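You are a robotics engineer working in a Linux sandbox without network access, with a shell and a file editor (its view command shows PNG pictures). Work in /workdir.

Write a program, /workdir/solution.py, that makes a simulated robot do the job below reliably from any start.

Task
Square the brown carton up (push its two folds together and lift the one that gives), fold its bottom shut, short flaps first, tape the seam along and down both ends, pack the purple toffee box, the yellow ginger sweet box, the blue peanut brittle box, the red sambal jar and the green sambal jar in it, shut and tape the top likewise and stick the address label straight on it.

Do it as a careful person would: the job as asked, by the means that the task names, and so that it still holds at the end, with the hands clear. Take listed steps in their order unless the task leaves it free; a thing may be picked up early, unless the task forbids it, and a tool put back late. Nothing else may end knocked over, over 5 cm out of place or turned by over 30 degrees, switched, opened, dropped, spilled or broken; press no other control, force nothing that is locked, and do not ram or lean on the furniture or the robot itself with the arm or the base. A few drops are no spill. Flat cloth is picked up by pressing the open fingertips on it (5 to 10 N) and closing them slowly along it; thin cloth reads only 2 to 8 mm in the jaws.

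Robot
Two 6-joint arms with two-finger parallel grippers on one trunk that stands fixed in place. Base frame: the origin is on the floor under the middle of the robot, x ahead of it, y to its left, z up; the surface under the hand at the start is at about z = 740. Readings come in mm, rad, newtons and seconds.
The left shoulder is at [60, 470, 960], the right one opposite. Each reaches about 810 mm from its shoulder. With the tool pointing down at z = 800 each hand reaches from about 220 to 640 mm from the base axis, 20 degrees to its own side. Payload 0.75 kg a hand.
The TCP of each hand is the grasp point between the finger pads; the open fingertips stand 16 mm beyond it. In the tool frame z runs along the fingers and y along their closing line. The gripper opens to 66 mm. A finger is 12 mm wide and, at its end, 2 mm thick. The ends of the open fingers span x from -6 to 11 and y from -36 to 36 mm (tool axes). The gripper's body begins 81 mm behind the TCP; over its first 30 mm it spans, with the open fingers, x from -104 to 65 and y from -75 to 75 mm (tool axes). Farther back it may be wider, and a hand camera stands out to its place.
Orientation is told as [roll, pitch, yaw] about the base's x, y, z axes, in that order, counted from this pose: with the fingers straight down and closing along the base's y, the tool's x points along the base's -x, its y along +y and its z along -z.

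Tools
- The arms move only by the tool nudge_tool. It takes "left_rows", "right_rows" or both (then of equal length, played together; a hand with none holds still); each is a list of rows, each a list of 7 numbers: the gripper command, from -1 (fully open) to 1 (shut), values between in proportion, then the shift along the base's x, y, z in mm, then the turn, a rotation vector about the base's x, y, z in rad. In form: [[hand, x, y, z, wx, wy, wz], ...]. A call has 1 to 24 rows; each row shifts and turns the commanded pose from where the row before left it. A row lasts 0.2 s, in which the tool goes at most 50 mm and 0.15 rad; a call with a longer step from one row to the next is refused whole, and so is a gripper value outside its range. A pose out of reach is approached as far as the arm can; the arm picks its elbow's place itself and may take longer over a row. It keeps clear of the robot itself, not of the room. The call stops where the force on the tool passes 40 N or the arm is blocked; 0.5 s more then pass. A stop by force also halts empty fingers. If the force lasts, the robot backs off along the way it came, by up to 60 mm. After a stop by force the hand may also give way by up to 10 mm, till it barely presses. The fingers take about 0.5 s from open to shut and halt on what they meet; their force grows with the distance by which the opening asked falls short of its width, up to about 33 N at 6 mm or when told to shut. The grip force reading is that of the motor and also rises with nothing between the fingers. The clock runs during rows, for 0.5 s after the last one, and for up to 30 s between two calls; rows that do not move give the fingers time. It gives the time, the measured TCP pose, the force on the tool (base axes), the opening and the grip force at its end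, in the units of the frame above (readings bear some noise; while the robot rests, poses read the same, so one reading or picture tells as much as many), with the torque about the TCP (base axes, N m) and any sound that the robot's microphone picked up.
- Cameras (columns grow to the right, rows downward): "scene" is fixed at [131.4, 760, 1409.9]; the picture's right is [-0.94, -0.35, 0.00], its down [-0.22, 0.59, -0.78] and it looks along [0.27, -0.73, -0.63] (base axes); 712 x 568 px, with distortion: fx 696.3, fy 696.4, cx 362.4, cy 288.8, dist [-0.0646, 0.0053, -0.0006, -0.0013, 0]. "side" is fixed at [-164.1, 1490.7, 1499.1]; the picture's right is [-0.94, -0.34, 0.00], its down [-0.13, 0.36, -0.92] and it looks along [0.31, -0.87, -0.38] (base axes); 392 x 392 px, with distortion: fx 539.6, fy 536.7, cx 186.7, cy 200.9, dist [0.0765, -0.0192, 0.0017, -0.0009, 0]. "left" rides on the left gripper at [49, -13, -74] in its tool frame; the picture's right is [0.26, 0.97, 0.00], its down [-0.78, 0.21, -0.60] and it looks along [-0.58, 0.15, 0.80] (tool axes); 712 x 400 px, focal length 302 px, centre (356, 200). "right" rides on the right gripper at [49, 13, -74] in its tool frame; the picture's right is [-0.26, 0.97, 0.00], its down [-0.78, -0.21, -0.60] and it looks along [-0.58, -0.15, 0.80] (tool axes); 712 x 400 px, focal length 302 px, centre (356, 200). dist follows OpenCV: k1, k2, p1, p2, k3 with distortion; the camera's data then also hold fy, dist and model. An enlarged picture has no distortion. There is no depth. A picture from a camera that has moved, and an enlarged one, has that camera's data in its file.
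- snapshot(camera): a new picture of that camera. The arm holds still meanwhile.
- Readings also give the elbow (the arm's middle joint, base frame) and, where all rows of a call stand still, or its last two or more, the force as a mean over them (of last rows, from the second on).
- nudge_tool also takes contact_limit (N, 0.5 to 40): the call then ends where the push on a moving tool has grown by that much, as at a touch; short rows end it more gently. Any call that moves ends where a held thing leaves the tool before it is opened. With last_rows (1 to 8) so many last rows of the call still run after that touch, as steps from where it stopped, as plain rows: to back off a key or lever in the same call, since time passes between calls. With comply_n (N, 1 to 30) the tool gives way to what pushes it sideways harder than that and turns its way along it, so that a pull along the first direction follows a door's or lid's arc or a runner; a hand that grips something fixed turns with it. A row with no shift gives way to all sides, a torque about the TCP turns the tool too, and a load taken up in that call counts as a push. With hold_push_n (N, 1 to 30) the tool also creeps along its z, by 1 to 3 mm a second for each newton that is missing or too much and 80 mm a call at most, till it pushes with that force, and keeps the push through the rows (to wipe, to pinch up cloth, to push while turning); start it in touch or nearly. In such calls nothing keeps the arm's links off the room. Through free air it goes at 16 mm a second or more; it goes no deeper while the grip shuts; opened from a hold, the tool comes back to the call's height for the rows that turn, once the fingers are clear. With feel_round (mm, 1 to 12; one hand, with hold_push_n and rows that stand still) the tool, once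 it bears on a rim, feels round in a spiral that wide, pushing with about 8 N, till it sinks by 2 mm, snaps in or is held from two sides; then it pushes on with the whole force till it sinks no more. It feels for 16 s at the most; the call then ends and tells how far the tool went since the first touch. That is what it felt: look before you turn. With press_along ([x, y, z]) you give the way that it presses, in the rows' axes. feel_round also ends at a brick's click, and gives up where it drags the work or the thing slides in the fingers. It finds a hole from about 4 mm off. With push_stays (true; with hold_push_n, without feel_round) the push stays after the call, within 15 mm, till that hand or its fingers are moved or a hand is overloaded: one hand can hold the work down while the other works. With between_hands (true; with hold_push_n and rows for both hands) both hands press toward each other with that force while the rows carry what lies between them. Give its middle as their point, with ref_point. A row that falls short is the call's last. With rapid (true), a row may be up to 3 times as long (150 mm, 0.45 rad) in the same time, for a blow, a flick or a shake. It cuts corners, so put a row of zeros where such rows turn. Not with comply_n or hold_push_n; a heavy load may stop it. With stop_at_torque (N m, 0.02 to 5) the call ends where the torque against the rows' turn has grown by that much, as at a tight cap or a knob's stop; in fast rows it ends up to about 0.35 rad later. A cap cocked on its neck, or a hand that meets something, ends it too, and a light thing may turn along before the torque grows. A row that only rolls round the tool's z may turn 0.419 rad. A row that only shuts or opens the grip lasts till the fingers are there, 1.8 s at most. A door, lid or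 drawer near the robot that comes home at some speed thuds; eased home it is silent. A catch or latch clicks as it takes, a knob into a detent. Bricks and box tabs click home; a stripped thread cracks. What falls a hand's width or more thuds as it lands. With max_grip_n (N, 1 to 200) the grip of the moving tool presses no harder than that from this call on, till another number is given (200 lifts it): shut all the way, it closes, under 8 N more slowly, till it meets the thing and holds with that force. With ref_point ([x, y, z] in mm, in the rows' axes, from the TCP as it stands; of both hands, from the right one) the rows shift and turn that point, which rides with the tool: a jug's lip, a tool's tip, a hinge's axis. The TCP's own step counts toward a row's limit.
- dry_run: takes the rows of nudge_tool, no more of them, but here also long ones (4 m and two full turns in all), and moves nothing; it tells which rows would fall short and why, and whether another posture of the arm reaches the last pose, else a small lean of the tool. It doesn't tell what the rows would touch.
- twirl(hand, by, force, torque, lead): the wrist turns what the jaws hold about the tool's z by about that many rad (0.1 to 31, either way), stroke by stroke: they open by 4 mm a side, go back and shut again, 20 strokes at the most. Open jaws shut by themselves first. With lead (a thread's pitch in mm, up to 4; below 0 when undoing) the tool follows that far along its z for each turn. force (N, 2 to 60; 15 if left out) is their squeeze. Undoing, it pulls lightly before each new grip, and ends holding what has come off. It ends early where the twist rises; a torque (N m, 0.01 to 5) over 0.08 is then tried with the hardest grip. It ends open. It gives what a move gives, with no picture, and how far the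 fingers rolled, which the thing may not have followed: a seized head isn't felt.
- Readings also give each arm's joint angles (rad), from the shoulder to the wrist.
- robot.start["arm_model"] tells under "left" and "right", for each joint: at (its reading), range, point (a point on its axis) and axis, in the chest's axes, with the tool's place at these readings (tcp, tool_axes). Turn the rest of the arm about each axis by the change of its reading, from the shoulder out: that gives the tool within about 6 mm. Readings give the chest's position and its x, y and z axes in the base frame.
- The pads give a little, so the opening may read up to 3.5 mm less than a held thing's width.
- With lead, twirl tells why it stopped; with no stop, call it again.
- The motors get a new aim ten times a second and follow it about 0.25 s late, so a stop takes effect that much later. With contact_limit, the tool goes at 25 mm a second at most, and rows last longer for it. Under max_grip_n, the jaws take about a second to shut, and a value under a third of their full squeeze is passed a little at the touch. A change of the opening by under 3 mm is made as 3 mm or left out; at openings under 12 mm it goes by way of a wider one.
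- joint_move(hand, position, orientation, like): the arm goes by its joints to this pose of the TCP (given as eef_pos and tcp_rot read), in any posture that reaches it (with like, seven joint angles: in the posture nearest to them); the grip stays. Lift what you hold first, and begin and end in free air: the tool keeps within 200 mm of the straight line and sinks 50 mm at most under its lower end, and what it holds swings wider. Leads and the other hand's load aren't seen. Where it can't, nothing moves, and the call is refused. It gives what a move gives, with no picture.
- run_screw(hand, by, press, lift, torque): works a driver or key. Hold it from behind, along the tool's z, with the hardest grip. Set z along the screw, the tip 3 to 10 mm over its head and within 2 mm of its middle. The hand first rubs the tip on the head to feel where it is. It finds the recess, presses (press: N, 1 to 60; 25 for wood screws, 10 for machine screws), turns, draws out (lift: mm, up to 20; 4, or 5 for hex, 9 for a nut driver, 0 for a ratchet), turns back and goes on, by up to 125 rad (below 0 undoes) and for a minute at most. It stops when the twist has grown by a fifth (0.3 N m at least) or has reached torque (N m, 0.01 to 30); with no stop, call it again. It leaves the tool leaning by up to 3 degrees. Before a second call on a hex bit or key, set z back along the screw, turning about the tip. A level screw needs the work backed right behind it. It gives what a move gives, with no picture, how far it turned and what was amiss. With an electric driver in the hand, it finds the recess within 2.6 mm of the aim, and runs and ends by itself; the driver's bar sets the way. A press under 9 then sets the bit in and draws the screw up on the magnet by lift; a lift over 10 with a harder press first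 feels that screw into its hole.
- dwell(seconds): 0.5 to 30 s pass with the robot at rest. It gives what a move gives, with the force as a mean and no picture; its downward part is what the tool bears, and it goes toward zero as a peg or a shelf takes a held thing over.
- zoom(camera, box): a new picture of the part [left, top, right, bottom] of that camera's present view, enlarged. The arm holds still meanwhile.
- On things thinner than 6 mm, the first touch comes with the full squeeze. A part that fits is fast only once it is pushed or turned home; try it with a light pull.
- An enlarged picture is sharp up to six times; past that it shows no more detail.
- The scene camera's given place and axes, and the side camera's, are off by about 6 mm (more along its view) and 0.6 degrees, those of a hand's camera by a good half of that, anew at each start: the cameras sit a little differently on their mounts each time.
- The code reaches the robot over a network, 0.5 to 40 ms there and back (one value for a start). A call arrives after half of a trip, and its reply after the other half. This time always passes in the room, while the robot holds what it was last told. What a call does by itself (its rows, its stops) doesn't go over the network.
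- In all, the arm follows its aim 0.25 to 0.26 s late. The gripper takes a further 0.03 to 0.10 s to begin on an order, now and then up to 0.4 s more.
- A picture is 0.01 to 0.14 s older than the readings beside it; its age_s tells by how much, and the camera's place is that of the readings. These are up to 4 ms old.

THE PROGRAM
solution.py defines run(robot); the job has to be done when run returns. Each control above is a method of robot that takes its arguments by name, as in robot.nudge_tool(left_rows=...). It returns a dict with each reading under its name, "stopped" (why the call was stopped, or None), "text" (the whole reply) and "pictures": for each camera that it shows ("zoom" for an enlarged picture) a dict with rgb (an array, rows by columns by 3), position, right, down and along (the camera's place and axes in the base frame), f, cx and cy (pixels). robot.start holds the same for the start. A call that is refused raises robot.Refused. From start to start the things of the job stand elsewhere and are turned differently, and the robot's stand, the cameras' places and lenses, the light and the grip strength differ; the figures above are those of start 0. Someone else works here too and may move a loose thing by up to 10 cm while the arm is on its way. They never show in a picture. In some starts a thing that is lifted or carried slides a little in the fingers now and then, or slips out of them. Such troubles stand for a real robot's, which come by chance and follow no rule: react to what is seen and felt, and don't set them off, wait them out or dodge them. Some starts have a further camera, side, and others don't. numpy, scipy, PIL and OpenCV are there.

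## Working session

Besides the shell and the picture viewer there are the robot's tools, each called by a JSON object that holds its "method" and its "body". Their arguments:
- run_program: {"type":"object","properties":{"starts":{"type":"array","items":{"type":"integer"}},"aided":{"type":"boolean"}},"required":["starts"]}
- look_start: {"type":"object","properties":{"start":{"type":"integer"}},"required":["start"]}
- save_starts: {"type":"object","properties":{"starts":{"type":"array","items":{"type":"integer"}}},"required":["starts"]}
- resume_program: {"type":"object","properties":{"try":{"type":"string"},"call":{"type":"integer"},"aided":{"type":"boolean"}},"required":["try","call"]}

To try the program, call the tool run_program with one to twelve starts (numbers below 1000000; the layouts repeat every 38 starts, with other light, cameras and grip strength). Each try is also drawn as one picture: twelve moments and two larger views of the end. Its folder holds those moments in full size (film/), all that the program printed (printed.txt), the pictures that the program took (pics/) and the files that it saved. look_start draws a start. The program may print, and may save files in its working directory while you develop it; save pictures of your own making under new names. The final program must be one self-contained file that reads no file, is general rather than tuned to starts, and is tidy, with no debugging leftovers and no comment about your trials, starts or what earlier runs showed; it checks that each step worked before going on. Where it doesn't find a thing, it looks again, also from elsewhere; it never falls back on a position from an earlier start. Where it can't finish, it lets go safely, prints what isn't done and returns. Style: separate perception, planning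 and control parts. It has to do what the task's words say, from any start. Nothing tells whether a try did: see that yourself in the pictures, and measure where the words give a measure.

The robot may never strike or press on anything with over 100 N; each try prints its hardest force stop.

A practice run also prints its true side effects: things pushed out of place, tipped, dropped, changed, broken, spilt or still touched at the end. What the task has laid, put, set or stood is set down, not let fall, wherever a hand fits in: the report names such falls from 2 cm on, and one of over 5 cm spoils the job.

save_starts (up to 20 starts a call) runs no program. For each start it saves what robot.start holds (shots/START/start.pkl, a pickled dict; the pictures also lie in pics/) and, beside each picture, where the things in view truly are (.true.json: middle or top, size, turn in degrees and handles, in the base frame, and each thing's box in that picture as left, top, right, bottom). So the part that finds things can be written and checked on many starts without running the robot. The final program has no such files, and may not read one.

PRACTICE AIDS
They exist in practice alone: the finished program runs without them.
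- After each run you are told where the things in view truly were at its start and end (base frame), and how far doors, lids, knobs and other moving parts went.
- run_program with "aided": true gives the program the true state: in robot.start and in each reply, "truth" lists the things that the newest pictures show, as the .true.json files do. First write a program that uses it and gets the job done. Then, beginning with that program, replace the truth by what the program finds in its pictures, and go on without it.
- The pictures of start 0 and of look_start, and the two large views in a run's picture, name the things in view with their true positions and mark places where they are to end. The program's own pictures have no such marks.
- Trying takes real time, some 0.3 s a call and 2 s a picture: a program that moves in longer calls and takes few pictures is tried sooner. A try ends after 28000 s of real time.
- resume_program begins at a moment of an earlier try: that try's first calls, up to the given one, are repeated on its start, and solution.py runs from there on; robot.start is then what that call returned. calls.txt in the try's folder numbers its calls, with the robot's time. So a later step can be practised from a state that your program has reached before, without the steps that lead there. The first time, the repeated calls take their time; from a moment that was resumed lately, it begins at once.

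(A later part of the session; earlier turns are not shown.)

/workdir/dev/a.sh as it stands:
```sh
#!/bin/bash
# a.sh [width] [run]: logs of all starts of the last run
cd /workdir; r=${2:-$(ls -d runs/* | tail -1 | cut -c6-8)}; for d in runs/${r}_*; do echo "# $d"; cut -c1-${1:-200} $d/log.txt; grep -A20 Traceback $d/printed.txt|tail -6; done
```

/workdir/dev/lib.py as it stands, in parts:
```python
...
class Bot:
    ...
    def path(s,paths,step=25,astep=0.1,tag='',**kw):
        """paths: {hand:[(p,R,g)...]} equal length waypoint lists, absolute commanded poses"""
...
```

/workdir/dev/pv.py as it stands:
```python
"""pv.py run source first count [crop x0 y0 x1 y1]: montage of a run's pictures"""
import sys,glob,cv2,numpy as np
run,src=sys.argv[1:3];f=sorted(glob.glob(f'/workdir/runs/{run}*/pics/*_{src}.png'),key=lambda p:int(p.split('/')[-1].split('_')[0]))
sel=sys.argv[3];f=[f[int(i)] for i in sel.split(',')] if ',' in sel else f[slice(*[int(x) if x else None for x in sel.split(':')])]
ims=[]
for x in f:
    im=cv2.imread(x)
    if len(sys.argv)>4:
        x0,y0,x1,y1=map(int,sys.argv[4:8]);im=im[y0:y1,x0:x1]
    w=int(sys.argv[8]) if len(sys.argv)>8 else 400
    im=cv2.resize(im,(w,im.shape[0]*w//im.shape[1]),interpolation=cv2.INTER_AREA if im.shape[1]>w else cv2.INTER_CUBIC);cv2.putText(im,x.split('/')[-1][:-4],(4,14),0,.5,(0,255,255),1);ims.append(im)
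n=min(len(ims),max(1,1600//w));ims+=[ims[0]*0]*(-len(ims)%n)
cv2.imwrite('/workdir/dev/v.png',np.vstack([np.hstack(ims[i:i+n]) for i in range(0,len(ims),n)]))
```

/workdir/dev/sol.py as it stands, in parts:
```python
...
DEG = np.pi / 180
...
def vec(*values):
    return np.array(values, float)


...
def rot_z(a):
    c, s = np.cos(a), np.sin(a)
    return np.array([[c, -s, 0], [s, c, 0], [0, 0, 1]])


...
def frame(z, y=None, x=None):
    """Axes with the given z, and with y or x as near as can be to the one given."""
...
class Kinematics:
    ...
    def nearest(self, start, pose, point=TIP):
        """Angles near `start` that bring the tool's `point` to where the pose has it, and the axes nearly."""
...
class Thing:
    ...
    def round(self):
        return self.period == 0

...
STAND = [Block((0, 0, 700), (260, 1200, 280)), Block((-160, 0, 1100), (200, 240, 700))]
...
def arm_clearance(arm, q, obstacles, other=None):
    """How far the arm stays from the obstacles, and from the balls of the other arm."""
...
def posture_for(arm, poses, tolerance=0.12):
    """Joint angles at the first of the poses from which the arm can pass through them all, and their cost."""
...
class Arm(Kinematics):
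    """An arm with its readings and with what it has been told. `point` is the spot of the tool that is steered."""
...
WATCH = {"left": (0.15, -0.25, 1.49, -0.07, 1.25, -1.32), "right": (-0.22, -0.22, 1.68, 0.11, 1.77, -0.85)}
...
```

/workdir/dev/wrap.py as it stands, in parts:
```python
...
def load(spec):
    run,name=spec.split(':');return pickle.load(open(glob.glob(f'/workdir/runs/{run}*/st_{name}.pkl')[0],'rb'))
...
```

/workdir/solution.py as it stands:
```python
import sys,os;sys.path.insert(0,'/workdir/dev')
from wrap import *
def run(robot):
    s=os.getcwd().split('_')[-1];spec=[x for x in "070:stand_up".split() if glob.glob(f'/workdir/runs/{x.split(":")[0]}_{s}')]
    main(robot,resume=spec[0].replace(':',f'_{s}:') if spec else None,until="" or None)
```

{"method": "resume_program", "body": {"try": "070_start26", "call": 165, "aided": true}}

```text
start 26: the program ran to its end; ended at 282 s after 58 calls; force stops 0; side effects: paket back bottom is still touched; paket front bottom is still touched; picture: runs/074_start26/film.png
truly, at the start (base frame, mm): brown carton middle [465.0, 85.0, 742.0], turned -90.0 degrees; purple toffee box middle [489.0, 298.0, 756.0], turned -166.0 degrees; brown carton inside top [420.0, 85.0, 828.0], turned -90.0 degrees; yellow ginger sweet box middle [442.0, 471.0, 755.0], turned 134.0 degrees; blue peanut brittle box middle [679.0, 365.0, 757.0], turned 179.0 degrees; red sambal jar middle [332.0, 299.0, 770.0], turned 37.0 degrees; green sambal jar middle [319.0, 446.0, 770.0], turned -176.0 degrees; address label middle [685.0, -250.0, 815.0], turned -90.0 degrees; brown carton back bottom flap middle [371.0, -85.0, 752.0], turned to 0.0 degrees (shut 90.0, open 0.0); brown carton front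 bottom flap middle [371.0, 85.0, 742.0], turned to 0.0 degrees (shut 90.0, open 0.0); brown carton left bottom flap middle [375.0, 120.0, 749.0], turned to 0.0 degrees (shut 90.0, open 0.0); brown carton back wall middle [465.0, -85.0, 752.0], turned to 178.0 degrees (shut 90.0, open 0.0); brown carton left wall middle [465.0, 120.0, 749.0], turned to 2.0 degrees (shut 90.0, open 0.0); brown carton back top flap middle [559.0, -85.0, 752.0], turned to 0.0 degrees (shut 90.0, open 0.0); brown carton front top flap middle [559.0, 85.0, 742.0], turned to 0.0 degrees (shut 90.0, open 0.0); brown carton left top flap middle [555.0, 120.0, 749.0], turned to 0.0 degrees (shut 90.0, open 0.0)
truly, at the end (base frame, mm): brown carton middle [350.0, -157.0, 877.0], turned -38.0 degrees; purple toffee box middle [542.0, 531.0, 756.0], turned -90.0 degrees; brown carton inside top [403.0, -88.0, 922.0], turned -38.0 degrees; yellow ginger sweet box middle [442.0, 471.0, 755.0], turned 134.0 degrees; blue peanut brittle box middle [679.0, 365.0, 757.0], turned 179.0 degrees; red sambal jar middle [528.0, 396.0, 770.0], turned 15.0 degrees; green sambal jar middle [319.0, 446.0, 770.0], turned -176.0 degrees; address label middle [685.0, -250.0, 815.0], turned -90.0 degrees; brown carton left bottom flap middle [342.0, -43.0, 923.0], turned to 91.0 degrees (shut 90.0, open 0.0); brown carton back bottom flap middle [435.0, -57.0, 928.0], turned to 90.3 degrees (shut 90.0, open 0.0); brown carton front bottom flap middle [376.0, -122.0, 928.0], turned to 90.2 degrees (shut 90.0, open 0.0); brown carton left wall middle [309.0, -15.0, 876.0], turned to 87.8 degrees (shut 90.0, open 0.0); brown carton back wall middle [461.0, -23.0, 877.0], turned to 92.2 degrees (shut 90.0, open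 0.0); brown carton right bottom flap middle [469.0, -136.0, 925.0], turned to 90.0 degrees (shut 90.0, open 0.0); brown carton left top flap middle [310.0, -16.0, 786.0], turned to -0.0 degrees (shut 90.0, open 0.0); brown carton back top flap middle [463.0, -22.0, 784.0], turned to -1.6 degrees (shut 90.0, open 0.0)
truly, parts that move: brown carton back bottom flap turns from 90 (shut) to 0 (open) degrees: 0 at the start, -2.5 to 90.3 on the way, 90.3 at the end; brown carton front bottom flap turns from 90 (shut) to 0 (open) degrees: 0 at the start, -1.8 to 90.3 on the way, 90.2 at the end; brown carton left bottom flap turns from 90 (shut) to 0 (open) degrees: 0 at the start, 0 to 150.3 on the way, 91 at the end; brown carton back wall turns from 90 (shut) to 0 (open) degrees: 178 at the start, 90.1 to 178 on the way, 92.2 at the end; brown carton left wall turns from 90 (shut) to 0 (open) degrees: 2 at the start, 2 to 89.9 on the way, 87.8 at the end; brown carton back top flap turns from 90 (shut) to 0 (open) degrees: 0 at the start, -1.6 to 0 on the way, -1.6 at the end; brown carton front top flap turns from 90 (shut) to 0 (open) degrees: 0 at the start, -0.1 to 0.2 on the way, -0.1 at the end; brown carton left top flap turns from 90 (shut) to 0 (open) degrees: 0 at the start, 0 to 0 on the way, -0 at the end
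```

```bash
cd /workdir; bash dev/a.sh 170 | tail -22
```

```text
  88 L[-40  -7  60]m[0 1 0]F[-2 -1  5] R[37  7 62]m[ 3  0 -2]F[3 3 2] T[349, -162, 876] -37/90 w88,88 B 89 88 -2 -2 T -0 0~ 0~ 0~
  115 L[-39  -7  60]m[0 0 0]F[-2 -1  5] R[40  8 25]m[3 0 2]F[1 3 3] T[350, -161, 876] -37/90 w88,88 B 90 114 -2 -2 T -0~ 0 0~ 0~
  135 L[-38  -5  59]m[-1 -2  0]F[-2 -1  5] R[52  8  5]m[3 0 0]F[-1  4  1] T[352, -162, 876] -38/90 w89,89 B 90 130 -2 -2 T -0~ 0 0~ 0~
  148 L[-36  -2  60]m[-3 -5  0]F[ 1 -1  4] R[63 10  1]m[ 3 -1 -7]F[-3  2  1] T[356, -163, 876] -38/90 w90,90 B 90 137 -2 -2 T -0~ 0 0~ 0~
  148 L[-36  -2  60]m[-3 -5  0]F[1 0 4] R[68  9 -4]m[-3  0 -2]F[-2  0  2] T[355, -163, 876] -38/90 w90,90 B 90 143 -2 -2 T -0~ 0 0~ 0~
  95 L[-37  -2  58]m[-3 -5  2]F[ 0 -2  3] R[34  6 48]m[5 1 4]F[-1 -2  1] T[355, -163, 876] -38/90 w90,90 B 91 98 -2 -2 T -0~ 0 0~ 0~
  115 L[-42  -6  27]m[-1 -2 -1]F[-4  0  4] R[34  6 47]m[5 1 4]F[-2 -2  1] T[351, -160, 876] -38/90 w88,88 B 117 98 -2 -2 T -0 0~ 0~ 0~
  135 L[-54  -8   6]m[ 0  0 -1]F[-3  1  3] R[34  6 48]m[6 0 4]F[-2 -3  1] T[350, -159, 876] -38/90 w88,88 B 137 98 -2 -2 T -0 0~ 0~ 0~
  148 L[-65  -9  -9]m[-1  0  3]F[ 7 -2  6] R[34  6 48]m[6 0 4]F[-3 -2  0] T[348, -157, 877] -39/90 w88,88 B 150 99 -1 -2 T -0 0~ -0 0~
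  148 L[-65  -9 -10]m[-1  0  4]F[ 8 -3  3] R[34  6 48]m[6 0 3]F[-1 -2  1] T[347, -156, 877] -39/90 w88,88 B 150 99 -1 -2 T -0 0~ -0 0~
   M[400 -80 876] yaw-40 cor90 up[86 86  0  0] lo[0 0 0 0] sh0.99 | T[345, -151, 876] -39/90 w88,88 B 92 87 -1 -2 T -0 0~ -0~ 0~
== fold_short_flaps call 203 sim 260 real 67 T[345, -151, 876] -39/90 w88,88 B 92 87 -1 -2 T -0 0~ -0~ 0~
  take L[-62  82 120]m[ 2  1 -6]F[1 1 1] R[-35 -85 120]m[ 0  0 -6]F[0 0 1] T[345, -151, 876] -39/90 w88,88 B 92 87 -1 -2 T -0~ 0~ -0 0~
  15 L[-65  42 116]m[ 5 10  1]F[-4  8  0] R[-28 -56 114]m[-6  3  2]F[  1 -10  -1] T[350, -160, 877] -36/90 w88,88 B 91 87 19 15 T -0~ 0~ -0 0~
  35 L[-61  36 110]m[ 0 -5 -1]F[-2  5  5] R[-29 -33 108]m[-5  0  2]F[ 2 -6  1] T[354, -154, 876] -38/90 w88,88 B 91 88 35 31 T -0~ 0~ -0 0~
  55 L[-61  18  95]m[-2 -3  0]F[-1  4  5] R[-29 -15  92]m[-3  0  4]F[ 4 -1  5] T[354, -153, 876] -38/90 w88,88 B 91 89 58 55 T -0 0~ -0~ 0~
  72 L[-61  10  80]m[-2 -5  0]F[1 2 6] R[-29  -9  77]m[-3  2  3]F[ 4 -1  4] T[354, -153, 876] -38/90 w88,88 B 91 89 74 72 T -0 0~ -0~ 0~
  88 L[-62   8  62]m[-2 -6  1]F[-2  2 11] R[-30  -4  64]m[-1  1  0]F[ 3 -1  6] T[355, -153, 876] -38/90 w88,88 B 91 90 90 90 T -0 0~ -0~ 0~
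  90 L[-61   7  64]m[-2 -5 -3]F[-4  4  9] R[-30  -4  62]m[-1  1 -1]F[ 3 -1  7] T[355, -153, 876] -38/90 w88,88 B 91 90 90 90 T -0 0~ -0~ 0~
  both L[-57   6  56]m[-3 -5 -2]F[-1  5 11] R[-30  -3  63]m[-1  0 -2]F[3 0 6] T[355, -153, 876] -38/90 w88,88 B 91 90 90 90 T -0 0~ -0~ 0~
  end L[-59   0  56]m[-1  0 -2]F[ 2  3 18] R[  8 -48 154]m[11 -4 -3]F[0 2 0] T[350, -157, 877] -38/90 w88,88~ B 91 90 90 90 T -0 0~ -0~ -2
== fold_long_flaps call 223 sim 282 real 99 T[350, -157, 877] -38/90 w88,88~ B 91 90 90 90 T -0 0~ -0~ -2
```

```bash
cd /workdir; cat dev/gun.py; cat dev/scan_tape.py; ls -d runs/04[5-9]* runs/05[0-5]*; for r in 050 051 052; do echo "## $r"; cat runs/${r}_*/solution.py | tail -n +3; done
```

```text
from lib import *
def gun_true(b,T):
    g=b.truth['red tape gun'];C=A(*g['centre']);G=b.R('right')@T[0].T
    d=unit(C-A(*g['handles'][0]));d0=G@unit([93.6,17,0]);G=rv(np.cross(d0,d))@G
    return C+G@ROLLER,G
def rep(b,T,M,s,n,tag=''):
    P,G=gun_true(b,T);p,R=b.p('right'),b.R('right');Pr=p+R@T[0].T@(ROLLER-T[1]);B=np.array([s,n,Z])
    print(tag,'roller true',B@(P-M),'read',B@(Pr-M),'gx',B@G[:,0]*57.3,'F',B@b.F('right'),'w',b.w('right'),'red tape gun' in b.fresh,b.truth['red tape gun']['yaw'],b.truth['red tape gun']['tilt'],'q',b.q('right')/D)
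    return P-Pr
def roll_to(b,T,pts,s,**kw):
    """pts [(P,phi)]"""
    h='right';q=b.qc.get(h,b.q(h));Q=[];pt=T[0].T@(ROLLER-T[1])
    for P,ph in pts:
        q=softik(h,q,*gun_tool(P,ph*D,s,T),pt=pt);Q.append(q)
    return qpath(b,{h:Q},**kw)
class G:
    def __init__(g,robot,be=32,off=(-4,-8,33)):
        g.b=b=boot(robot);g.cam=b.snap('scene');b.g['right']=1;b.quiet=True
        g.M,g.s,g.n,w=box_true(b);T=gun_T(be*D,(-44,-17,-5));g.T=(T[0]@Rz(np.pi),T[1]);b.qc={};g.B=np.array([g.s,g.n,Z]);g.off=g.B.T@A(*off)
    def go(g,pts,pic=True,half=200,at=90):
        b=g.b;r=roll_to(b,g.T,[(g.M+g.s*a+Z*z+g.off,ph) for a,z,ph in pts],g.s)
        if r['stopped']: print('STOP',r['stopped'])
        ex=[l for l in r['text'].split('\n') if 'sound' in l or 'hear' in l]
        if ex: print(ex)
        if pic: b.zoom_at('scene',g.M+g.s*at+Z*60,half,g.cam);rep(b,g.T,g.M,g.s,g.n,str(pts[-1]))
def heard(r): return ' '.join(l for l in r['text'].split('\n') if l.startswith('heard'))
class G2(G):
    verb=True;bias=np.zeros(3);ot=A(4,5,-15);dz=15.
    def read(g):
        b=g.b;return g.B@(b.p('right')+b.R('right')@g.T[0].T@(ROLLER-g.T[1])-g.M)+g.ot
    def step(g,a,z,ph,ds=0,top=False,pic=False,free=False):
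        """ds: push along s; top: push down"""
        b=g.b;t=A(a,0,z);c=t-g.ot+g.bias+A(ds,0,-g.dz if top else 0)
        r=roll_to(b,g.T,[(g.M+g.B.T@c,ph)],g.s);e=t-g.read();F=g.B@b.F('right')
        if ds: e[0]=0
        if top: e[2]=0;g.dz=np.clip(g.dz+np.clip((2-ph*.05-F[2])*.9,-5,6),-10,45)
        g.bias=g.bias+np.clip(e*.6,-8,8)
        if g.verb or heard(r) or r['stopped']: print(f'{a},{z},{ph} rd',g.read(),'F',F,'bias',g.bias,f'dz {g.dz:.0f} w',b.w('right'),heard(r),r['stopped'] or '')
        if pic: b.zoom_at('scene',g.M+Z*60,220,g.cam);P,Gm=gun_true(b,g.T);print('    true',g.B@(P-g.M),g.B@Gm[:,0]*57.3);b.carton()
def lift(b,h,dz):
    z=b.p(h)[2]+dz
    for i in range(10):
        e=z-b.p(h)[2]
        if e<3: break
        b.rel(h,Z*min(e*1.2+8,30))
import sys;sys.path.insert(0,'/workdir/dev')
from sol import *
np.set_printoptions(precision=2,suppress=True,linewidth=170)
arm=Arm('right');arm.width=22
ROLLER=vec(141,-50,0)
def tool(P,phi,s,be):
    gx=mix(-Z,s,phi*DEG);gy=mix(s,Z,phi*DEG);G=np.column_stack([gx,gy,np.cross(gx,gy)])
    T=frame(vec(np.sin(be*DEG),0,-np.cos(be*DEG)),y=-Y)
    return P+G@(vec(-44,-17,-5)-ROLLER),G@T
KEY=[(160,-50,-18),(133,-50,-18),(133,0,-15),(115,13,-5),(60,13,8),(0,13,20),(-60,13,32),(-115,13,48),(-133,-5,55),(-133,-50,55),(-170,-60,55)]
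def rate(x,y,yaw,top,be,show=False):
    s=heading(yaw*DEG);q=None;worst=[9,9,0,999]
    for a,z,ph in KEY:
        pose=tool(vec(x,y,top)+s*a+Z*z,ph,s,be)
        so=arm.solutions(pose)
        if not so: return None
        q=so[0];r=norm(pose[0]-pose[1][:,2]*WRIST-arm.shoulder)
        c=arm_clearance(arm,q,STAND)
        if show: print(a,z,ph,(q/DEG).round(),round(r),round(c))
        worst=[min(worst[0],joint_margin(q)),min(worst[1],q[4]),max(worst[2],r),min(worst[3],c)]
    return worst
if __name__=='__main__':
  for be in (35,46):
    print('beta',be)
    for x in (380,420):
      for y in (-100,-40,20,80):
        o=''
        for yaw in (-50,-40,-30,-20,-10,0):
            w=[rate(x,y,yaw,t,be) for t in (930,848)]
            o+=' |'+(f'{min(w[0][0],w[1][0]):5.2f} {min(w[0][1],w[1][1]):4.2f} {max(w[0][2],w[1][2]):3.0f} {min(w[0][3],w[1][3]):3.0f}' if all(w) else ' '*18)
        print(x,f'{y:4d}',o)
  rate(400,-20,-25,930,46,True)
runs/045_start3
runs/046_start3
runs/047_start3
runs/048_start3
runs/049_start3
runs/050_start3
runs/051_start3
runs/052_start3
runs/053_start3
runs/054_start3
runs/055_start3
## 050
def run(robot):
    g=G(robot);go=g.go
    go([(15,35,-12),(15,35,-25),(15,35,-35)])
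    go([(15,35,-45),(15,35,-55)])
    go([(15,80,-55),(15,130,-40),(15,150,-12)])
    go([(100,150,-12),(170,120,-12),(170,50,-25),(170,0,-35),(150,-10,-35)])
    go([(130,-10,-35),(110,-10,-35),(95,-10,-35)])
    go([(95,z,-35) for z in (0,10,20,30)])
    go([(140,40,-35),(170,100,-20),(100,170,-12)])
## 051
def run(robot):
    g=G(robot);go=g.go
    go([(160,0,-30),(160,10,-20),(140,15,-20)])
    go([(120,20,-20),(105,25,-20)])
    go([(105,35,-20),(105,45,-20)])
    go([(105,55,-20),(105,65,-20)])
    go([(105,75,-20)])
    go([(95,65,-15),(85,45,-10)])
    go([(70,40,-5),(50,40,0)])
    go([(50,80,0),(50,110,0)])
## 052
def run(robot):
    b=boot(robot);cam=b.snap('scene');h='right';b.qc={}
    G=A(457,-500,769);gx=Rz(9*D)@A(1,0,0);gy=np.cross(Z,gx)
    be=35*D
    R=frame(-Z*np.cos(be)+gx*np.sin(be),y=-gy);P=G-gx*44-gy*17-Z*5
    q=ik(h,P-R[:,2]*80,R)[0];print(q/D,ik(h,P,R)[0]/D)
    b.g[h]=-1;qpath(b,{h:[q]});b.snap(h)
    settle(b,{h:(P,R)},n=2)
    b.grip(h,1);b.snap(h)
    b.rel(h,Z*120,step=10);b.snap(h);b.zoom_at('scene',G+Z*100,200,cam);tr(b,'red tape gun')
    M,s,n,w=box_true(b);T=gun_T(38*D,(-44,-17,-5));T=(T[0]@Rz(np.pi),T[1])
    b.rel(h,Z*170);b.qc={}
    q=ik(h,*gun_tool(M+s*200+Z*90,-20*D,s,T))[0];print(q/D)
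    qpath(b,{h:[q]});b.snap(h);b.snap('left');b.snap('scene');rep(b,T,M,s,n)
```

```bash
cd /workdir; grep -n "ROLLER\|def gun_T\|def gun_tool" -A3 dev/lib.py | head -30; for r in 054 055; do echo "## $r"; cat runs/${r}_*/solution.py | tail -n +3; cut -c1-150 runs/${r}_*/log.txt | head -50; done; ls runs/055*/pics
```

```text
259:def gun_T(be,gp=(-50,-17,0)):
260-    """tool axes and TCP in the gun frame"""
261-    return frame(A(np.sin(be),0,-np.cos(be)),y=A(0,1,0)),A(*gp)
262:ROLLER=A(141,-50,0)
263:def gun_tool(P,phi,s,T):
264-    """tool pose that puts the roller at P, gx turned phi from straight down toward +s"""
265-    gx=-Z*np.cos(phi)+s*np.sin(phi);gy=s*np.cos(phi)+Z*np.sin(phi);G=np.column_stack([gx,gy,np.cross(gx,gy)])
266:    return P+G@(T[1]-ROLLER),G@T[0]
267-def softik(h,q,p,R,pt=np.zeros(3),wr=150.,lam=8.):
268-    """joints near q that put tool point pt where (p,R) has it and the axes nearly so"""
269-    q0=q.copy();q=q.copy();P=p+R@pt
## 054
def run(robot):
    b=boot(robot);h='left';b.cmd[h]=(b.p(h)-Z*40,b.R(h));b.quiet=True
    about(b,h,b.p(h),Z*18*D);b.snap('scene');b.carton();about(b,h,b.p(h),-Z*3*D);c=b.cmd[h];robot.start=b.last
    g=G2(robot,46);b=g.b;b.cmd[h]=c;M,s,n=g.M,g.s,g.n;st=g.step;b.carton()
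    st(185,60,-25);st(170,10,-25);st(160,-10,-25);st(155,-12,-25,pic=True)
    st(137,-12,-25,-15)
    for z in (-12,-4,4,12,20,32,44,54): st(137,z,-25,-32)
    st(134,62,-22,-22);st(126,68,-18,-10,True);st(112,67,-12,0,True,pic=True)
    for a in (95,75,55,35): st(a,67,-8,0,True)
    lift(b,h,22);R=frame(-(Z+n*.7-s*.5),y=n);P=M+s*0+n*62+Z*54-R[:,2]*16
    bias={h:b.cmd[h][0]-b.p(h)};b.go(h,P+Z*25+bias[h],R,1);track(b,{h:[(P+Z*z,R) for z in (20,10,0,-3,-5,-5,-5)]},fmax=16,bias=bias);b.show()
    for a,ph in ((10,0),(-15,5),(-40,10),(-65,15),(-90,22),(-110,30)): st(a,67,ph,0,True,pic=a<-100)
   carton [303.0, -93.0, 876.0] -46.0 90 wall 90 bot LRFB 90 92 84 90 top 1 ?~ -1~ ?~
185,60,-25 rd [185.7   1.4  60.5] F [-1.5 -4.  -5.7] bias [-0.4 -0.9 -0.3] dz 15 w 21.8  
170,10,-25 rd [170.2   1.    5.2] F [ 1.6  2.5 -4.4] bias [-0.5 -1.5  2.6] dz 15 w 21.8  
160,-10,-25 rd [158.9  -1.3 -15.9] F [ 1.7  3.9 -3.8] bias [ 0.2 -0.7  6.1] dz 15 w 21.8  
155,-12,-25 rd [155.4  -0.4 -13.8] F [ 2.4  3.6 -3.4] bias [-0.1 -0.4  7.2] dz 15 w 21.8  
    true [155.6  -1.  -17.7] [-20.5   1.9 -53.5]
   carton [303.0, -93.0, 876.0] -46.0 90 wall 90 bot LRFB 90 92 84 90 top 1 ?~ -1~ ?~
137,-12,-25 rd [133.8   0.6 -12.1] F [ 4.5  3.2 -4.3] bias [-0.1 -0.8  7.3] dz 15 w 21.8  
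137,-12,-25 rd [128.2   1.5 -13.5] F [ 5.5  3.3 -4.1] bias [-0.1 -1.7  8.2] dz 15 w 22.4  
137,-4,-25 rd [127.   -3.1 -10.9] F [ 4.8  1.5 -6. ] bias [-0.1  0.2 12.4] dz 15 w 22.1  
137,4,-25 rd [126.1  -2.    0.2] F [ 4.5 -0.1 -5.7] bias [-0.1  1.4 14.6] dz 15 w 22.1  
137,12,-25 rd [125.6  -0.6  11.1] F [ 5.  -0.6 -6. ] bias [-0.1  1.7 15.2] dz 15 w 22.4  
137,20,-25 rd [125.4  -0.1  18.9] F [ 4.  -0.6 -5.8] bias [-0.1  1.8 15.9] dz 15 w 22.4  
137,32,-25 rd [125.3   0.8  30.8] F [ 4.5  1.2 -5.9] bias [-0.1  1.3 16.6] dz 15 w 22.4  
137,44,-25 rd [124.9   0.3  43.2] F [ 3.4  0.5 -5.4] bias [-0.1  1.2 17. ] dz 15 w 22.4  
137,54,-25 rd [124.7   1.2  54.9] F [ 3.3  0.3 -5.1] bias [-0.1  0.5 16.5] dz 15 w 22.4 heard: rip 
134,62,-22 rd [117.5   3.1  65.6] F [ 1.2 -0.5 -5. ] bias [-0.1 -1.4 14.3] dz 15 w 22.4  
126,68,-18 rd [119.5   3.7  62.5] F [ 1.4  4.3 -1.2] bias [-0.1 -3.6 14.3] dz 19 w 22.1  
112,67,-12 rd [119.6   2.2  58.5] F [ 2.9  3.9 -1.2] bias [-4.7 -4.9 14.3] dz 22 w 21.8  
    true [129.6   6.1  58.8] [ -5.7   3.  -56.9]
   carton [303.0, -93.0, 876.0] -46.0 90 wall 90 bot LRFB 91 92 84 90 top 1 ?~ -1~ ?~
95,67,-8 rd [114.6   0.9  56.4] F [ 5.2  3.6 -0.9] bias [-12.7  -5.5  14.3] dz 25 w 22.1  
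75,67,-8 rd [96.2  4.5 57.9] F [6.8 4.6 1. ] bias [-20.7  -8.2  14.3] dz 26 w 24.1  
55,67,-8 rd [90.5  5.  56.6] F [9.4 6.  0.9] bias [-28.7 -11.2  14.3] dz 28 w 24.8  
35,67,-8 rd [68.   5.  56.9] F [11.4  5.6  1.7] bias [-36.7 -14.2  14.3] dz 28 w 28.4  
 t=399.6 | l p=[411.4  17.9 959.1] dp=[ 4.3 -4.6 49.6] dR=[-0.8  0.2  0.9] F=[ 5.6 -8.9 19.1] w=0.0/20 | r p=[ 403.3  -82.3 1126.7] dp=[3.7 1.7 3.5] d
10,67,0 rd [ -2.5 -12.1  52.1] F [ 5.9 -4.4 -4.3] bias [-29.2  -6.9  14.3] dz 34 w 22.1  
-15,67,5 rd [-25.9  -4.7  46.9] F [ 2.6 -4.2 -4.1] bias [-22.6  -4.1  14.3] dz 39 w 23.1  
-40,67,10 rd [-65.   -4.2  41.4] F [ 1.6 -3.9 -5.9] bias [-14.6  -1.6  14.3] dz 45 w 21.8 heard: snap 
-65,67,15 rd [-82.3  -2.5  35.4] F [ 2.  -3.  -6.1] bias [-6.6 -0.1 14.3] dz 45 w 21.8  
-90,67,22 rd [-99.4   1.3  35.7] F [ 3.4 -3.1 -5.8] bias [-1.  -0.8 14.3] dz 45 w 21.8  
-110,67,30 rd [-114.4    0.7   36.5] F [ 3.6 -3.8 -6. ] bias [ 1.7 -1.2 14.3] dz 45 w 21.8  
    true [-110.2  -40.8   58.5] [ 32.6  -9.3 -46.2]
   carton [310.0, 74.0, 876.0] -76.0 90 wall 92~ bot LRFB 89 92 50 67 top 1~ 0 -1~ ?~
## 055
def run(robot):
    g=G2(robot,46);b=g.b;M,s,n=g.M,g.s,g.n;st=g.step;g.ot=A(4,5,-19);g.verb=False
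    for z0,ds in ((-15,-48),(-3,-48),(-3,-32),(8,-18),(8,-32),(8,-48)):
        print('TEST',z0,ds)
        st(185,z0+10,-25);st(160,z0,-25);st(150,z0,-25);st(148,z0,-25)
        st(137,z0,-25,-15);g.verb=True;st(137,z0,-25,ds)
        for z in (8,16,26): g.verb=z>20;st(137,z0+z,-25,ds)
        g.verb=False;st(160,z0+26,-25);st(200,70,-25);st(220,140,-10);st(220,170,0);b.zoom_at('scene',M+s*120+Z*20,110,g.cam);st(220,100,-25)
TEST -15 -48
137,-15,-25 rd [117.4   0.7 -16.2] F [ 6.7  2.5 -3.3] bias [-0.2 -2.4  8.1] dz 15 w 23.4  
137,11,-25 rd [116.6  -0.5   7.8] F [ 5.4  1.  -6.1] bias [-0.2  0.9 16.9] dz 15 w 23.1  
160,11,-25 rd [159.1   0.9  27.4] F [-0.4 -3.6 -5.2] bias [0.4 0.4 8.9] dz 15 w 22.1 heard: rip 
200,70,-25 rd [197.2   2.9  79.4] F [-2.1 -3.9 -7. ] bias [ 2.1 -1.3  3.3] dz 15 w 22.1 heard: snap 
TEST -3 -48
137,-3,-25 rd [117.5   1.6  -4.1] F [ 7.2  1.8 -3.3] bias [-0.4 -2.6  7.7] dz 15 w 23.4  
137,23,-25 rd [116.7   0.1  23.3] F [ 4.8  0.2 -6.6] bias [-0.4  0.7 15. ] dz 15 w 23.1 heard: rip 
220,140,-10 rd [222.4   4.1 144.2] F [-0.8 -2.6 -5. ] bias [ 0.  -3.5  0. ] dz 15 w 21.8 heard: snap 
TEST -3 -32
137,-3,-25 rd [129.1   0.7  -4.2] F [ 6.2  3.2 -3.9] bias [-0.8 -2.   8.1] dz 15 w 22.4  
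137,23,-25 rd [126.9  -0.7  20.9] F [ 3.7  1.3 -6.3] bias [-0.8  1.4 15.4] dz 15 w 22.1  
160,23,-25 rd [158.8   0.   39. ] F [-1.9 -3.7 -6.9] bias [-0.1  1.4  7.4] dz 15 w 21.8 heard: rip 
220,140,-10 rd [220.6   4.4 143.5] F [-2.  -5.1 -6.8] bias [ 0.8 -3.8  0.2] dz 15 w 21.8 heard: snap 
TEST 8 -18
137,8,-25 rd [134.2  -0.7   7.6] F [ 3.9  3.9 -4.8] bias [-1.1 -2.1  7.9] dz 15 w 21.8 heard: rip 
137,8,-25 rd [134.1  -0.3   6.8] F [ 4.9  4.1 -3.3] bias [-1.1 -1.9  8.6] dz 15 w 21.8  
137,34,-25 rd [132.8  -0.3  33.5] F [ 2.8 -0.9 -5.6] bias [-1.1  0.9 12.6] dz 15 w 21.8  
200,70,-25 rd [199.    2.7  76.4] F [-2.5 -4.1 -6.8] bias [ 0.7 -1.   1.5] dz 15 w 21.8 heard: snap 
TEST 8 -32
137,8,-25 rd [128.5   0.2   7. ] F [ 6.4  3.8 -3.6] bias [-0.7 -2.6  8.5] dz 15 w 22.4  
137,24,-25 rd [126.8  -1.2  22. ] F [ 4.3 -0.3 -6. ] bias [-0.7  0.4 14.6] dz 15 w 22.4 heard: rip 
137,34,-25 rd [126.6  -0.1  34.3] F [ 4.5 -0.6 -5.7] bias [-0.7  0.4 14.4] dz 15 w 22.4  
160,34,-25 rd [159.   -0.5  47.9] F [-1.5 -2.4 -5.3] bias [-0.1  0.7  6.4] dz 15 w 21.8 heard: rip 
220,140,-10 rd [221.1   4.2 144.6] F [-2.2 -5.3 -6.7] bias [ 0.4 -3.  -0.1] dz 15 w 21.8 heard: snap 
TEST 8 -48
137,8,-25 rd [118.    2.4   6.3] F [ 6.7  3.2 -3.3] bias [-0.1 -4.4  8.3] dz 15 w 23.4  
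137,24,-25 rd [117.5  -2.6  20.8] F [ 5.7 -0.  -6.6] bias [-0.1 -1.  14.6] dz 15 w 23.1 heard: rip 
137,34,-25 rd [117.4  -0.8  32.6] F [ 5.3 -1.  -6.7] bias [-0.1 -0.5 15.5] dz 15 w 23.1  
220,140,-10 rd [222.8   4.1 145.7] F [-2.  -4.8 -6.5] bias [ 0.3 -3.6 -0.7] dz 15 w 21.8 heard: snap 
233_scene.json
233_scene.png
247_zoom.json
247_zoom.png
263_zoom.json
263_zoom.png
278_zoom.json
278_zoom.png
294_zoom.json
294_zoom.png
310_zoom.json
310_zoom.png
325_zoom.json
325_zoom.png
```

```bash
cd /workdir; python3 dev/pv.py 055 zoom 0:8 ; ls runs/052*/pics; cat shots/0/pics/*scene.true.json 2>/dev/null | python3 -c "
import json,sys
d=json.load(sys.stdin)
for t in (d if isinstance(d,list) else d.get('things',d)):
    if 'gun' in t['name'] or 'label' in t['name']: print(t)
"
```

```text
215_scene.json
215_scene.png
218_right.json
218_right.png
223_right.json
223_right.png
225_right.json
225_right.png
226_zoom.json
226_zoom.png
231_right.json
231_right.png
232_left.json
232_left.png
233_scene.json
233_scene.png
{'name': 'address label', 'centre': [585.0, -350.0, 815.0], 'size': [76.0, 114.0, 0.0], 'yaw': -90.0, 'tilt': 0, 'foot_top_z': [814.0, 816.0]}
```

View /workdir/dev/v.png

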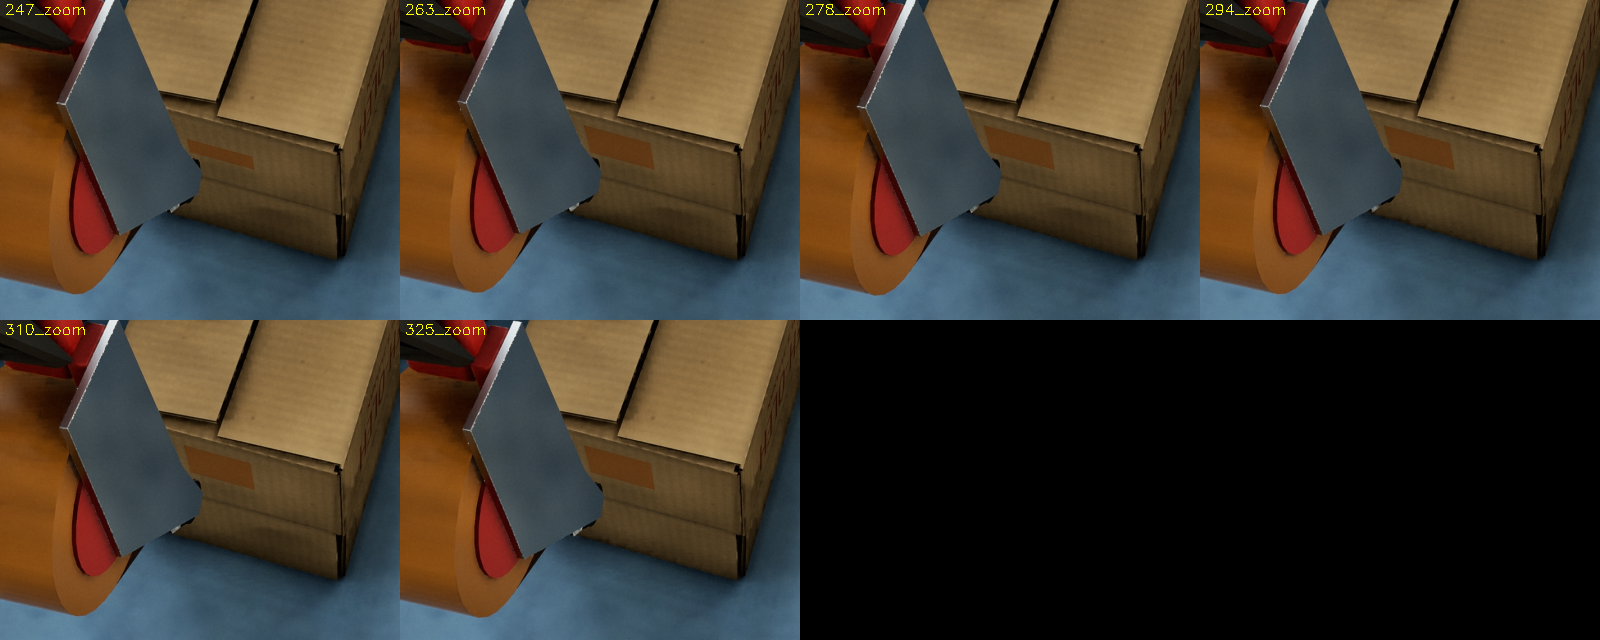

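```bash
cd /workdir; python3 - <<'E'
import cv2,numpy as np,glob
f=['runs/052_start3/pics/218_right.png','runs/052_start3/pics/225_right.png','runs/052_start3/pics/226_zoom.png','runs/052_start3/pics/231_right.png','runs/052_start3/pics/232_left.png','runs/052_start3/pics/233_scene.png']
ims=[cv2.resize(cv2.imread(x),(530,380)) for x in f]
cv2.imwrite('dev/v.png',np.vstack([np.hstack(ims[:3]),np.hstack(ims[3:])]))
E
cut -c1-250 runs/052*/log.txt | tail -12
```

```text
[-21.7   2.2 149.6  99.1  17.3  54.5] [-16.4  22.1 141.4 137.1  21.2  19.6]
 t=354.0 | r p=[ 374.9 -529.9  833.2] dp=[4.  1.  3.7] dR=[-0.2  1.1  0.7] F=[ 0.   0.3 -0.8] w=66.0/0
 t=355.3 | r p=[ 413.1 -523.6  765.6] dp=[-3.1  0.1  1.6] dR=[-0.1  2.   0.1] F=[-2.1 -0.1  1. ] w=66.0/0
 t=356.1 | r p=[ 418.9 -522.3  764.3] dp=[-0.1  1.4  1.7] dR=[0.  1.5 0.6] F=[-0.8  0.3  1. ] w=66.0/0
 t=356.8 | r p=[ 418.6 -523.5  764.1] dp=[2.  1.5 1.8] dR=[0.1 1.6 0.5] F=[1.  0.5 0.6] w=66.0/0
 t=358.1 | r p=[ 419.4 -525.2  764.5] dp=[ 2.8 -0.2  2.2] dR=[0.  1.1 0.1] F=[1.2 0.4 1.1] w=22.1/27
 t=361.0 | r p=[ 410.4 -522.8  869.7] dp=[ -6.2   2.2 -12.6] dR=[0.5 3.5 0.5] F=[-0.4 -0.3 -6. ] w=21.8/26
    red tape gun  {'centre': [448.0, -489.0, 861.0], 'size': [307.0, 125.0, 58.0], 'yaw': 12.0, 'tilt': 18, 'foot_top_z': [783.0, 939.0], 'handles': [[365.0, -525.0, 891.0]]}
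 t=363.0 | r p=[ 415.5 -524.9 1035.7] dp=[ -1.1   0.1 -16.6] dR=[0.4 3.9 0.6] F=[ 0.6  0.5 -5.3] w=21.8/26
[ 11.4  15.9  71.8  45.1  58.2 -35.4]
 t=371.2 | r p=[ 578.7 -247.7 1113.1] dp=[  3.9  -4.3 -15.5] dR=[-1.   1.7 -0.4] F=[-3.6  0.3 -5.2] w=21.8/25
 roller true [210.   24.9  59.9] read [204.4  -4.9  75.5] gx [-15.8   8.  -54.5] F [-2.7 -2.4 -5.2] w 21.8 True 105.0 98 q [ 11.1  17.2  72.   44.2  58.5 -35. ]
```

View /workdir/dev/v.png

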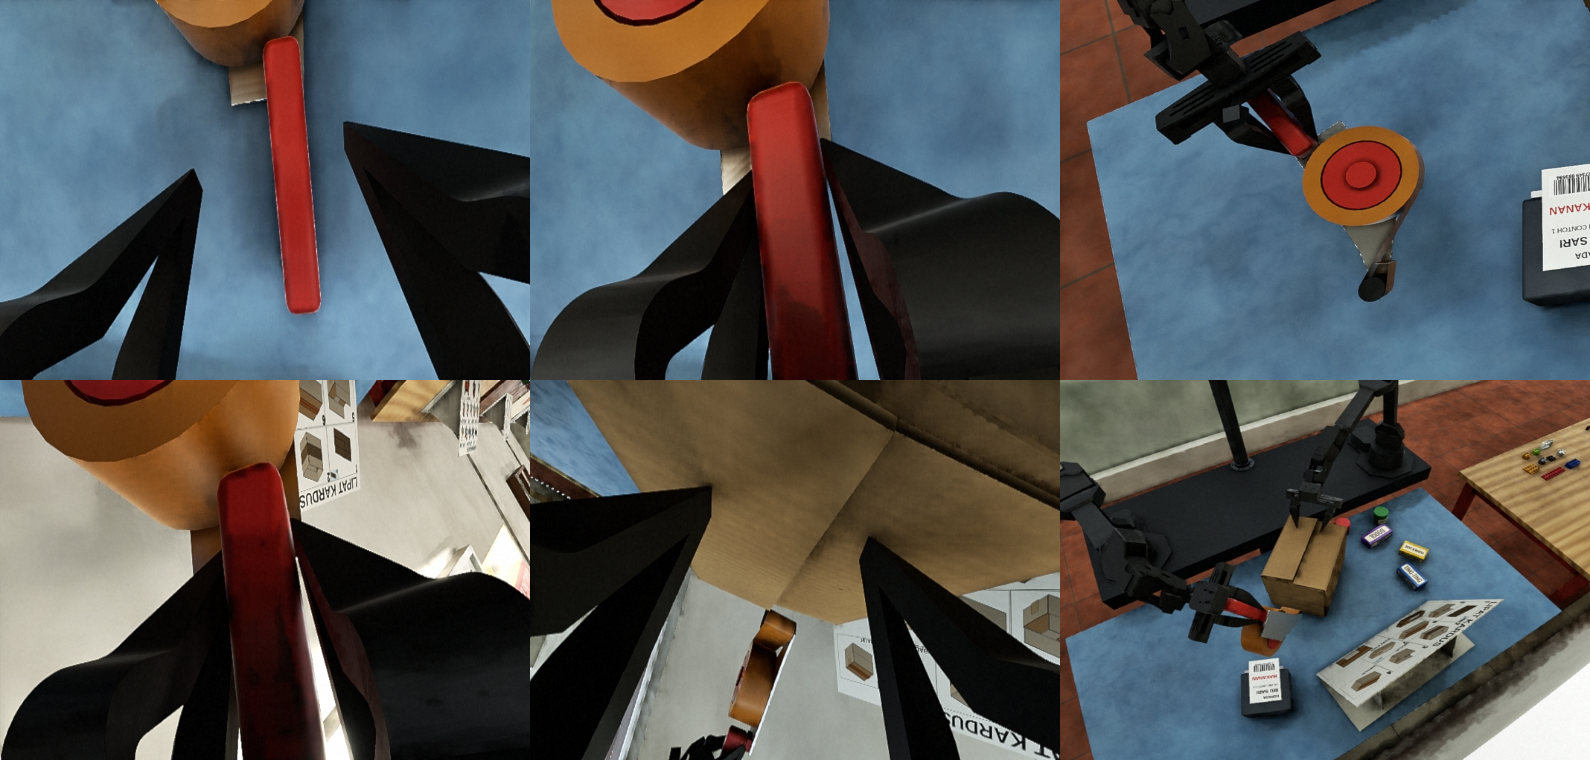

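```bash
cd /workdir; ls shots | wc -l; cat > dev/t5.py <<'E'
import sys,glob,json;sys.path.insert(0,'/workdir/dev')
from sol import *
np.set_printoptions(precision=2,suppress=True,linewidth=170)
arm=Arm('right');arm.width=66;arm.q=vec(*WATCH['right'])
for st in sorted(map(int,__import__('os').listdir('shots'))):
    T={}
    for f in glob.glob(f'shots/{st}/pics/*.true.json'):
        d=json.load(open(f))
        for t in (d if isinstance(d,list) else d.get('things',d)): T[t['name']]=t
    g=T.get('red tape gun');l=T.get('address label')
    if not g: print(st,'no gun',l and (l['centre'],l['yaw']));continue
    G=rot_z(g['yaw']*DEG);o=f"{st} {g['centre'][:2]} {g['yaw']} L{l and (l['centre'][:2],l['yaw'])}"
    for be in (25,35,45):
        R=G@frame(vec(np.sin(be*DEG),0,-np.cos(be*DEG)),y=-Y);P=vec(*g['centre'])+G@vec(-44,-17,-5)
        q,c=posture_for(arm,[(P-R[:,2]*50+Z*40,R),(P,R)],.1);q2=arm.nearest(q,(P,R)) if q is not None else None
        o+=f" | {(q2/DEG).round().astype(int)} {c:.1f} st{arm_clearance(arm,q2,STAND):.0f}" if q is not None else ' | none'
    print(o)
E
python3 dev/t5.py | cut -c1-200
```

```text
38
0 no gun ([585.0, -350.0, 815.0], -90.0)
1 no gun ([737.0, -315.0, 815.0], -116.0)
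2 no gun ([631.0, -363.0, 815.0], -82.0)
3 no gun ([623.0, -304.0, 815.0], -113.0)
4 no gun ([715.0, -410.0, 815.0], -106.0)
5 no gun ([699.0, -217.0, 815.0], -97.0)
6 no gun ([676.0, -249.0, 815.0], -113.0)
7 no gun ([726.0, -375.0, 815.0], -120.0)
8 no gun ([585.0, -250.0, 815.0], -90.0)
9 no gun ([611.0, -388.0, 815.0], -126.0)
10 no gun ([710.0, -342.0, 815.0], -57.0)
11 no gun ([660.0, -364.0, 815.0], -123.0)
12 no gun ([622.0, -428.0, 815.0], -97.0)
13 [367.0, -561.0] -12.0 L([588.0, -410.0], -89.0) | [-20  13 154   0 -12 172] 0.8 st41 | [-28  18 159 161  31   3] 0.3 st28 | [-30  26 162 164  53  -3] 0.2 st22
14 no gun ([585.0, -300.0, 815.0], -90.0)
15 no gun ([713.0, -378.0, 815.0], -56.0)
16 no gun ([662.0, -294.0, 815.0], -115.0)
17 no gun ([656.0, -359.0, 815.0], -58.0)
18 no gun ([640.0, -343.0, 815.0], -70.0)
19 no gun ([729.0, -443.0, 815.0], -57.0)
20 no gun ([710.0, -319.0, 815.0], -64.0)
21 no gun ([585.0, -250.0, 815.0], -90.0)
22 no gun ([585.0, -300.0, 815.0], -90.0)
23 no gun ([696.0, -339.0, 815.0], -60.0)
24 [496.0, -403.0] -9.0 L([650.0, -203.0], -101.0) | [  13   24  128  -55   10 -106] 0.4 st168 | [  16   24  134 -123   17  -35] 0.2 st157 | [  18   28  139 -144   33  -12] 0.0 st150
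25 no gun ([585.0, -200.0, 815.0], -90.0)
26 no gun ([685.0, -250.0, 815.0], -90.0)
27 no gun ([738.0, -374.0, 815.0], -90.0)
28 no gun ([673.0, -350.0, 815.0], -116.0)
29 no gun ([635.0, -300.0, 815.0], -90.0)
30 no gun ([615.0, -385.0, 815.0], -114.0)
31 no gun ([645.0, -306.0, 815.0], -123.0)
32 [429.0, -476.0] 29.0 L([684.0, -312.0], -99.0) | [-17  20 136  70  19  67] 0.1 st131 | [-22  22 140 101  27  32] 0.1 st121 | [-27  27 143 113  40  14] 0.1 st116
33 no gun ([664.0, -318.0, 815.0], -76.0)
34 no gun ([591.0, -283.0, 815.0], -93.0)
35 no gun ([673.0, -199.0, 815.0], -107.0)
36 no gun ([618.0, -253.0, 815.0], -85.0)
37 no gun ([618.0, -354.0, 815.0], -81.0)
```

```bash
cd /workdir; cat > dev/t5.py <<'E'
import sys,glob,json;sys.path.insert(0,'/workdir/dev')
from wrap import *
arm=Arm('right');arm.width=66;arm.q=vec(*WATCH['right'])
seen={}
for f in sorted(glob.glob('runs/*/st_survey.pkl')):
    try: job,n,T=pickle.load(open(f,'rb'))
    except Exception as e: continue
    seen[int(f.split('start')[1].split('/')[0])]=(job.place.gun,T.get('red tape gun'),job.place.low)
for st,(g,t,low) in sorted(seen.items()):
    G=rot_z(g.yaw);o=f"{st} {g.place[:2].round()} {g.yaw/DEG:.0f} T{t and (t['centre'][:2],t['yaw'])} {low[0]}"
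    for be in (35,45):
        R=G@frame(vec(np.sin(be*DEG),0,-np.cos(be*DEG)),y=-Y);P=g.place+G@vec(-44,-17,24)
        q,c=posture_for(arm,[(P-R[:,2]*50+Z*40,R),(P,R)],.1);q2=arm.nearest(q,(P,R)) if q is not None else None
        o+=f" | {(q2/DEG).round().astype(int)} {c:.1f} st{arm_clearance(arm,q2,STAND):.0f}" if q is not None else ' | none'
    print(o)
E
python3 dev/t5.py | cut -c1-200
```

```text
Traceback (most recent call last):
  File "/workdir/dev/t5.py", line 8, in <module>
    seen[int(f.split('start')[1].split('/')[0])]=(job.place.gun,T.get('red tape gun'),job.place.low)
                                                  ^^^^^^^^^
AttributeError: 'Job' object has no attribute 'place'
```

```bash
cd /workdir; sed -i 's/^    seen\[int/    if hasattr(job,"place"): seen[int/' dev/t5.py; python3 dev/t5.py | cut -c1-200
```

```text
3 [ 457. -505.] 9 T([457.0, -500.0], 9.0) 185.0 | [-18  22 141 130  21  25] 0.1 st123 | [-21  26 145 145  38   7] 0.0 st117
10 [ 437. -425.] 20 T([430.0, -430.0], 20.0) 180.0 | [ -7  21 144 135  23  20] 0.1 st116 | [-10  26 149 146  40   5] 0.1 st110
13 [ 366. -562.] -12 T([367.0, -561.0], -12.0) 180.0 | [-28  17 159 161  31   3] 0.3 st27 | [-30  26 163 164  53  -3] 0.2 st21
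26 [ 477. -366.] 3 T([474.0, -371.0], 2.0) 280.0 | [  18   23  137 -145   16  -22] 0.3 st139 | [  19   27  142 -160   35   -5] 0.1 st132
33 [ 429. -467.] 8 T([429.0, -464.0], 8.0) 230.0 | [-10  20 148 152  24  11] 0.2 st94 | [-12  25 153 159  43   1] 0.1 st87
```

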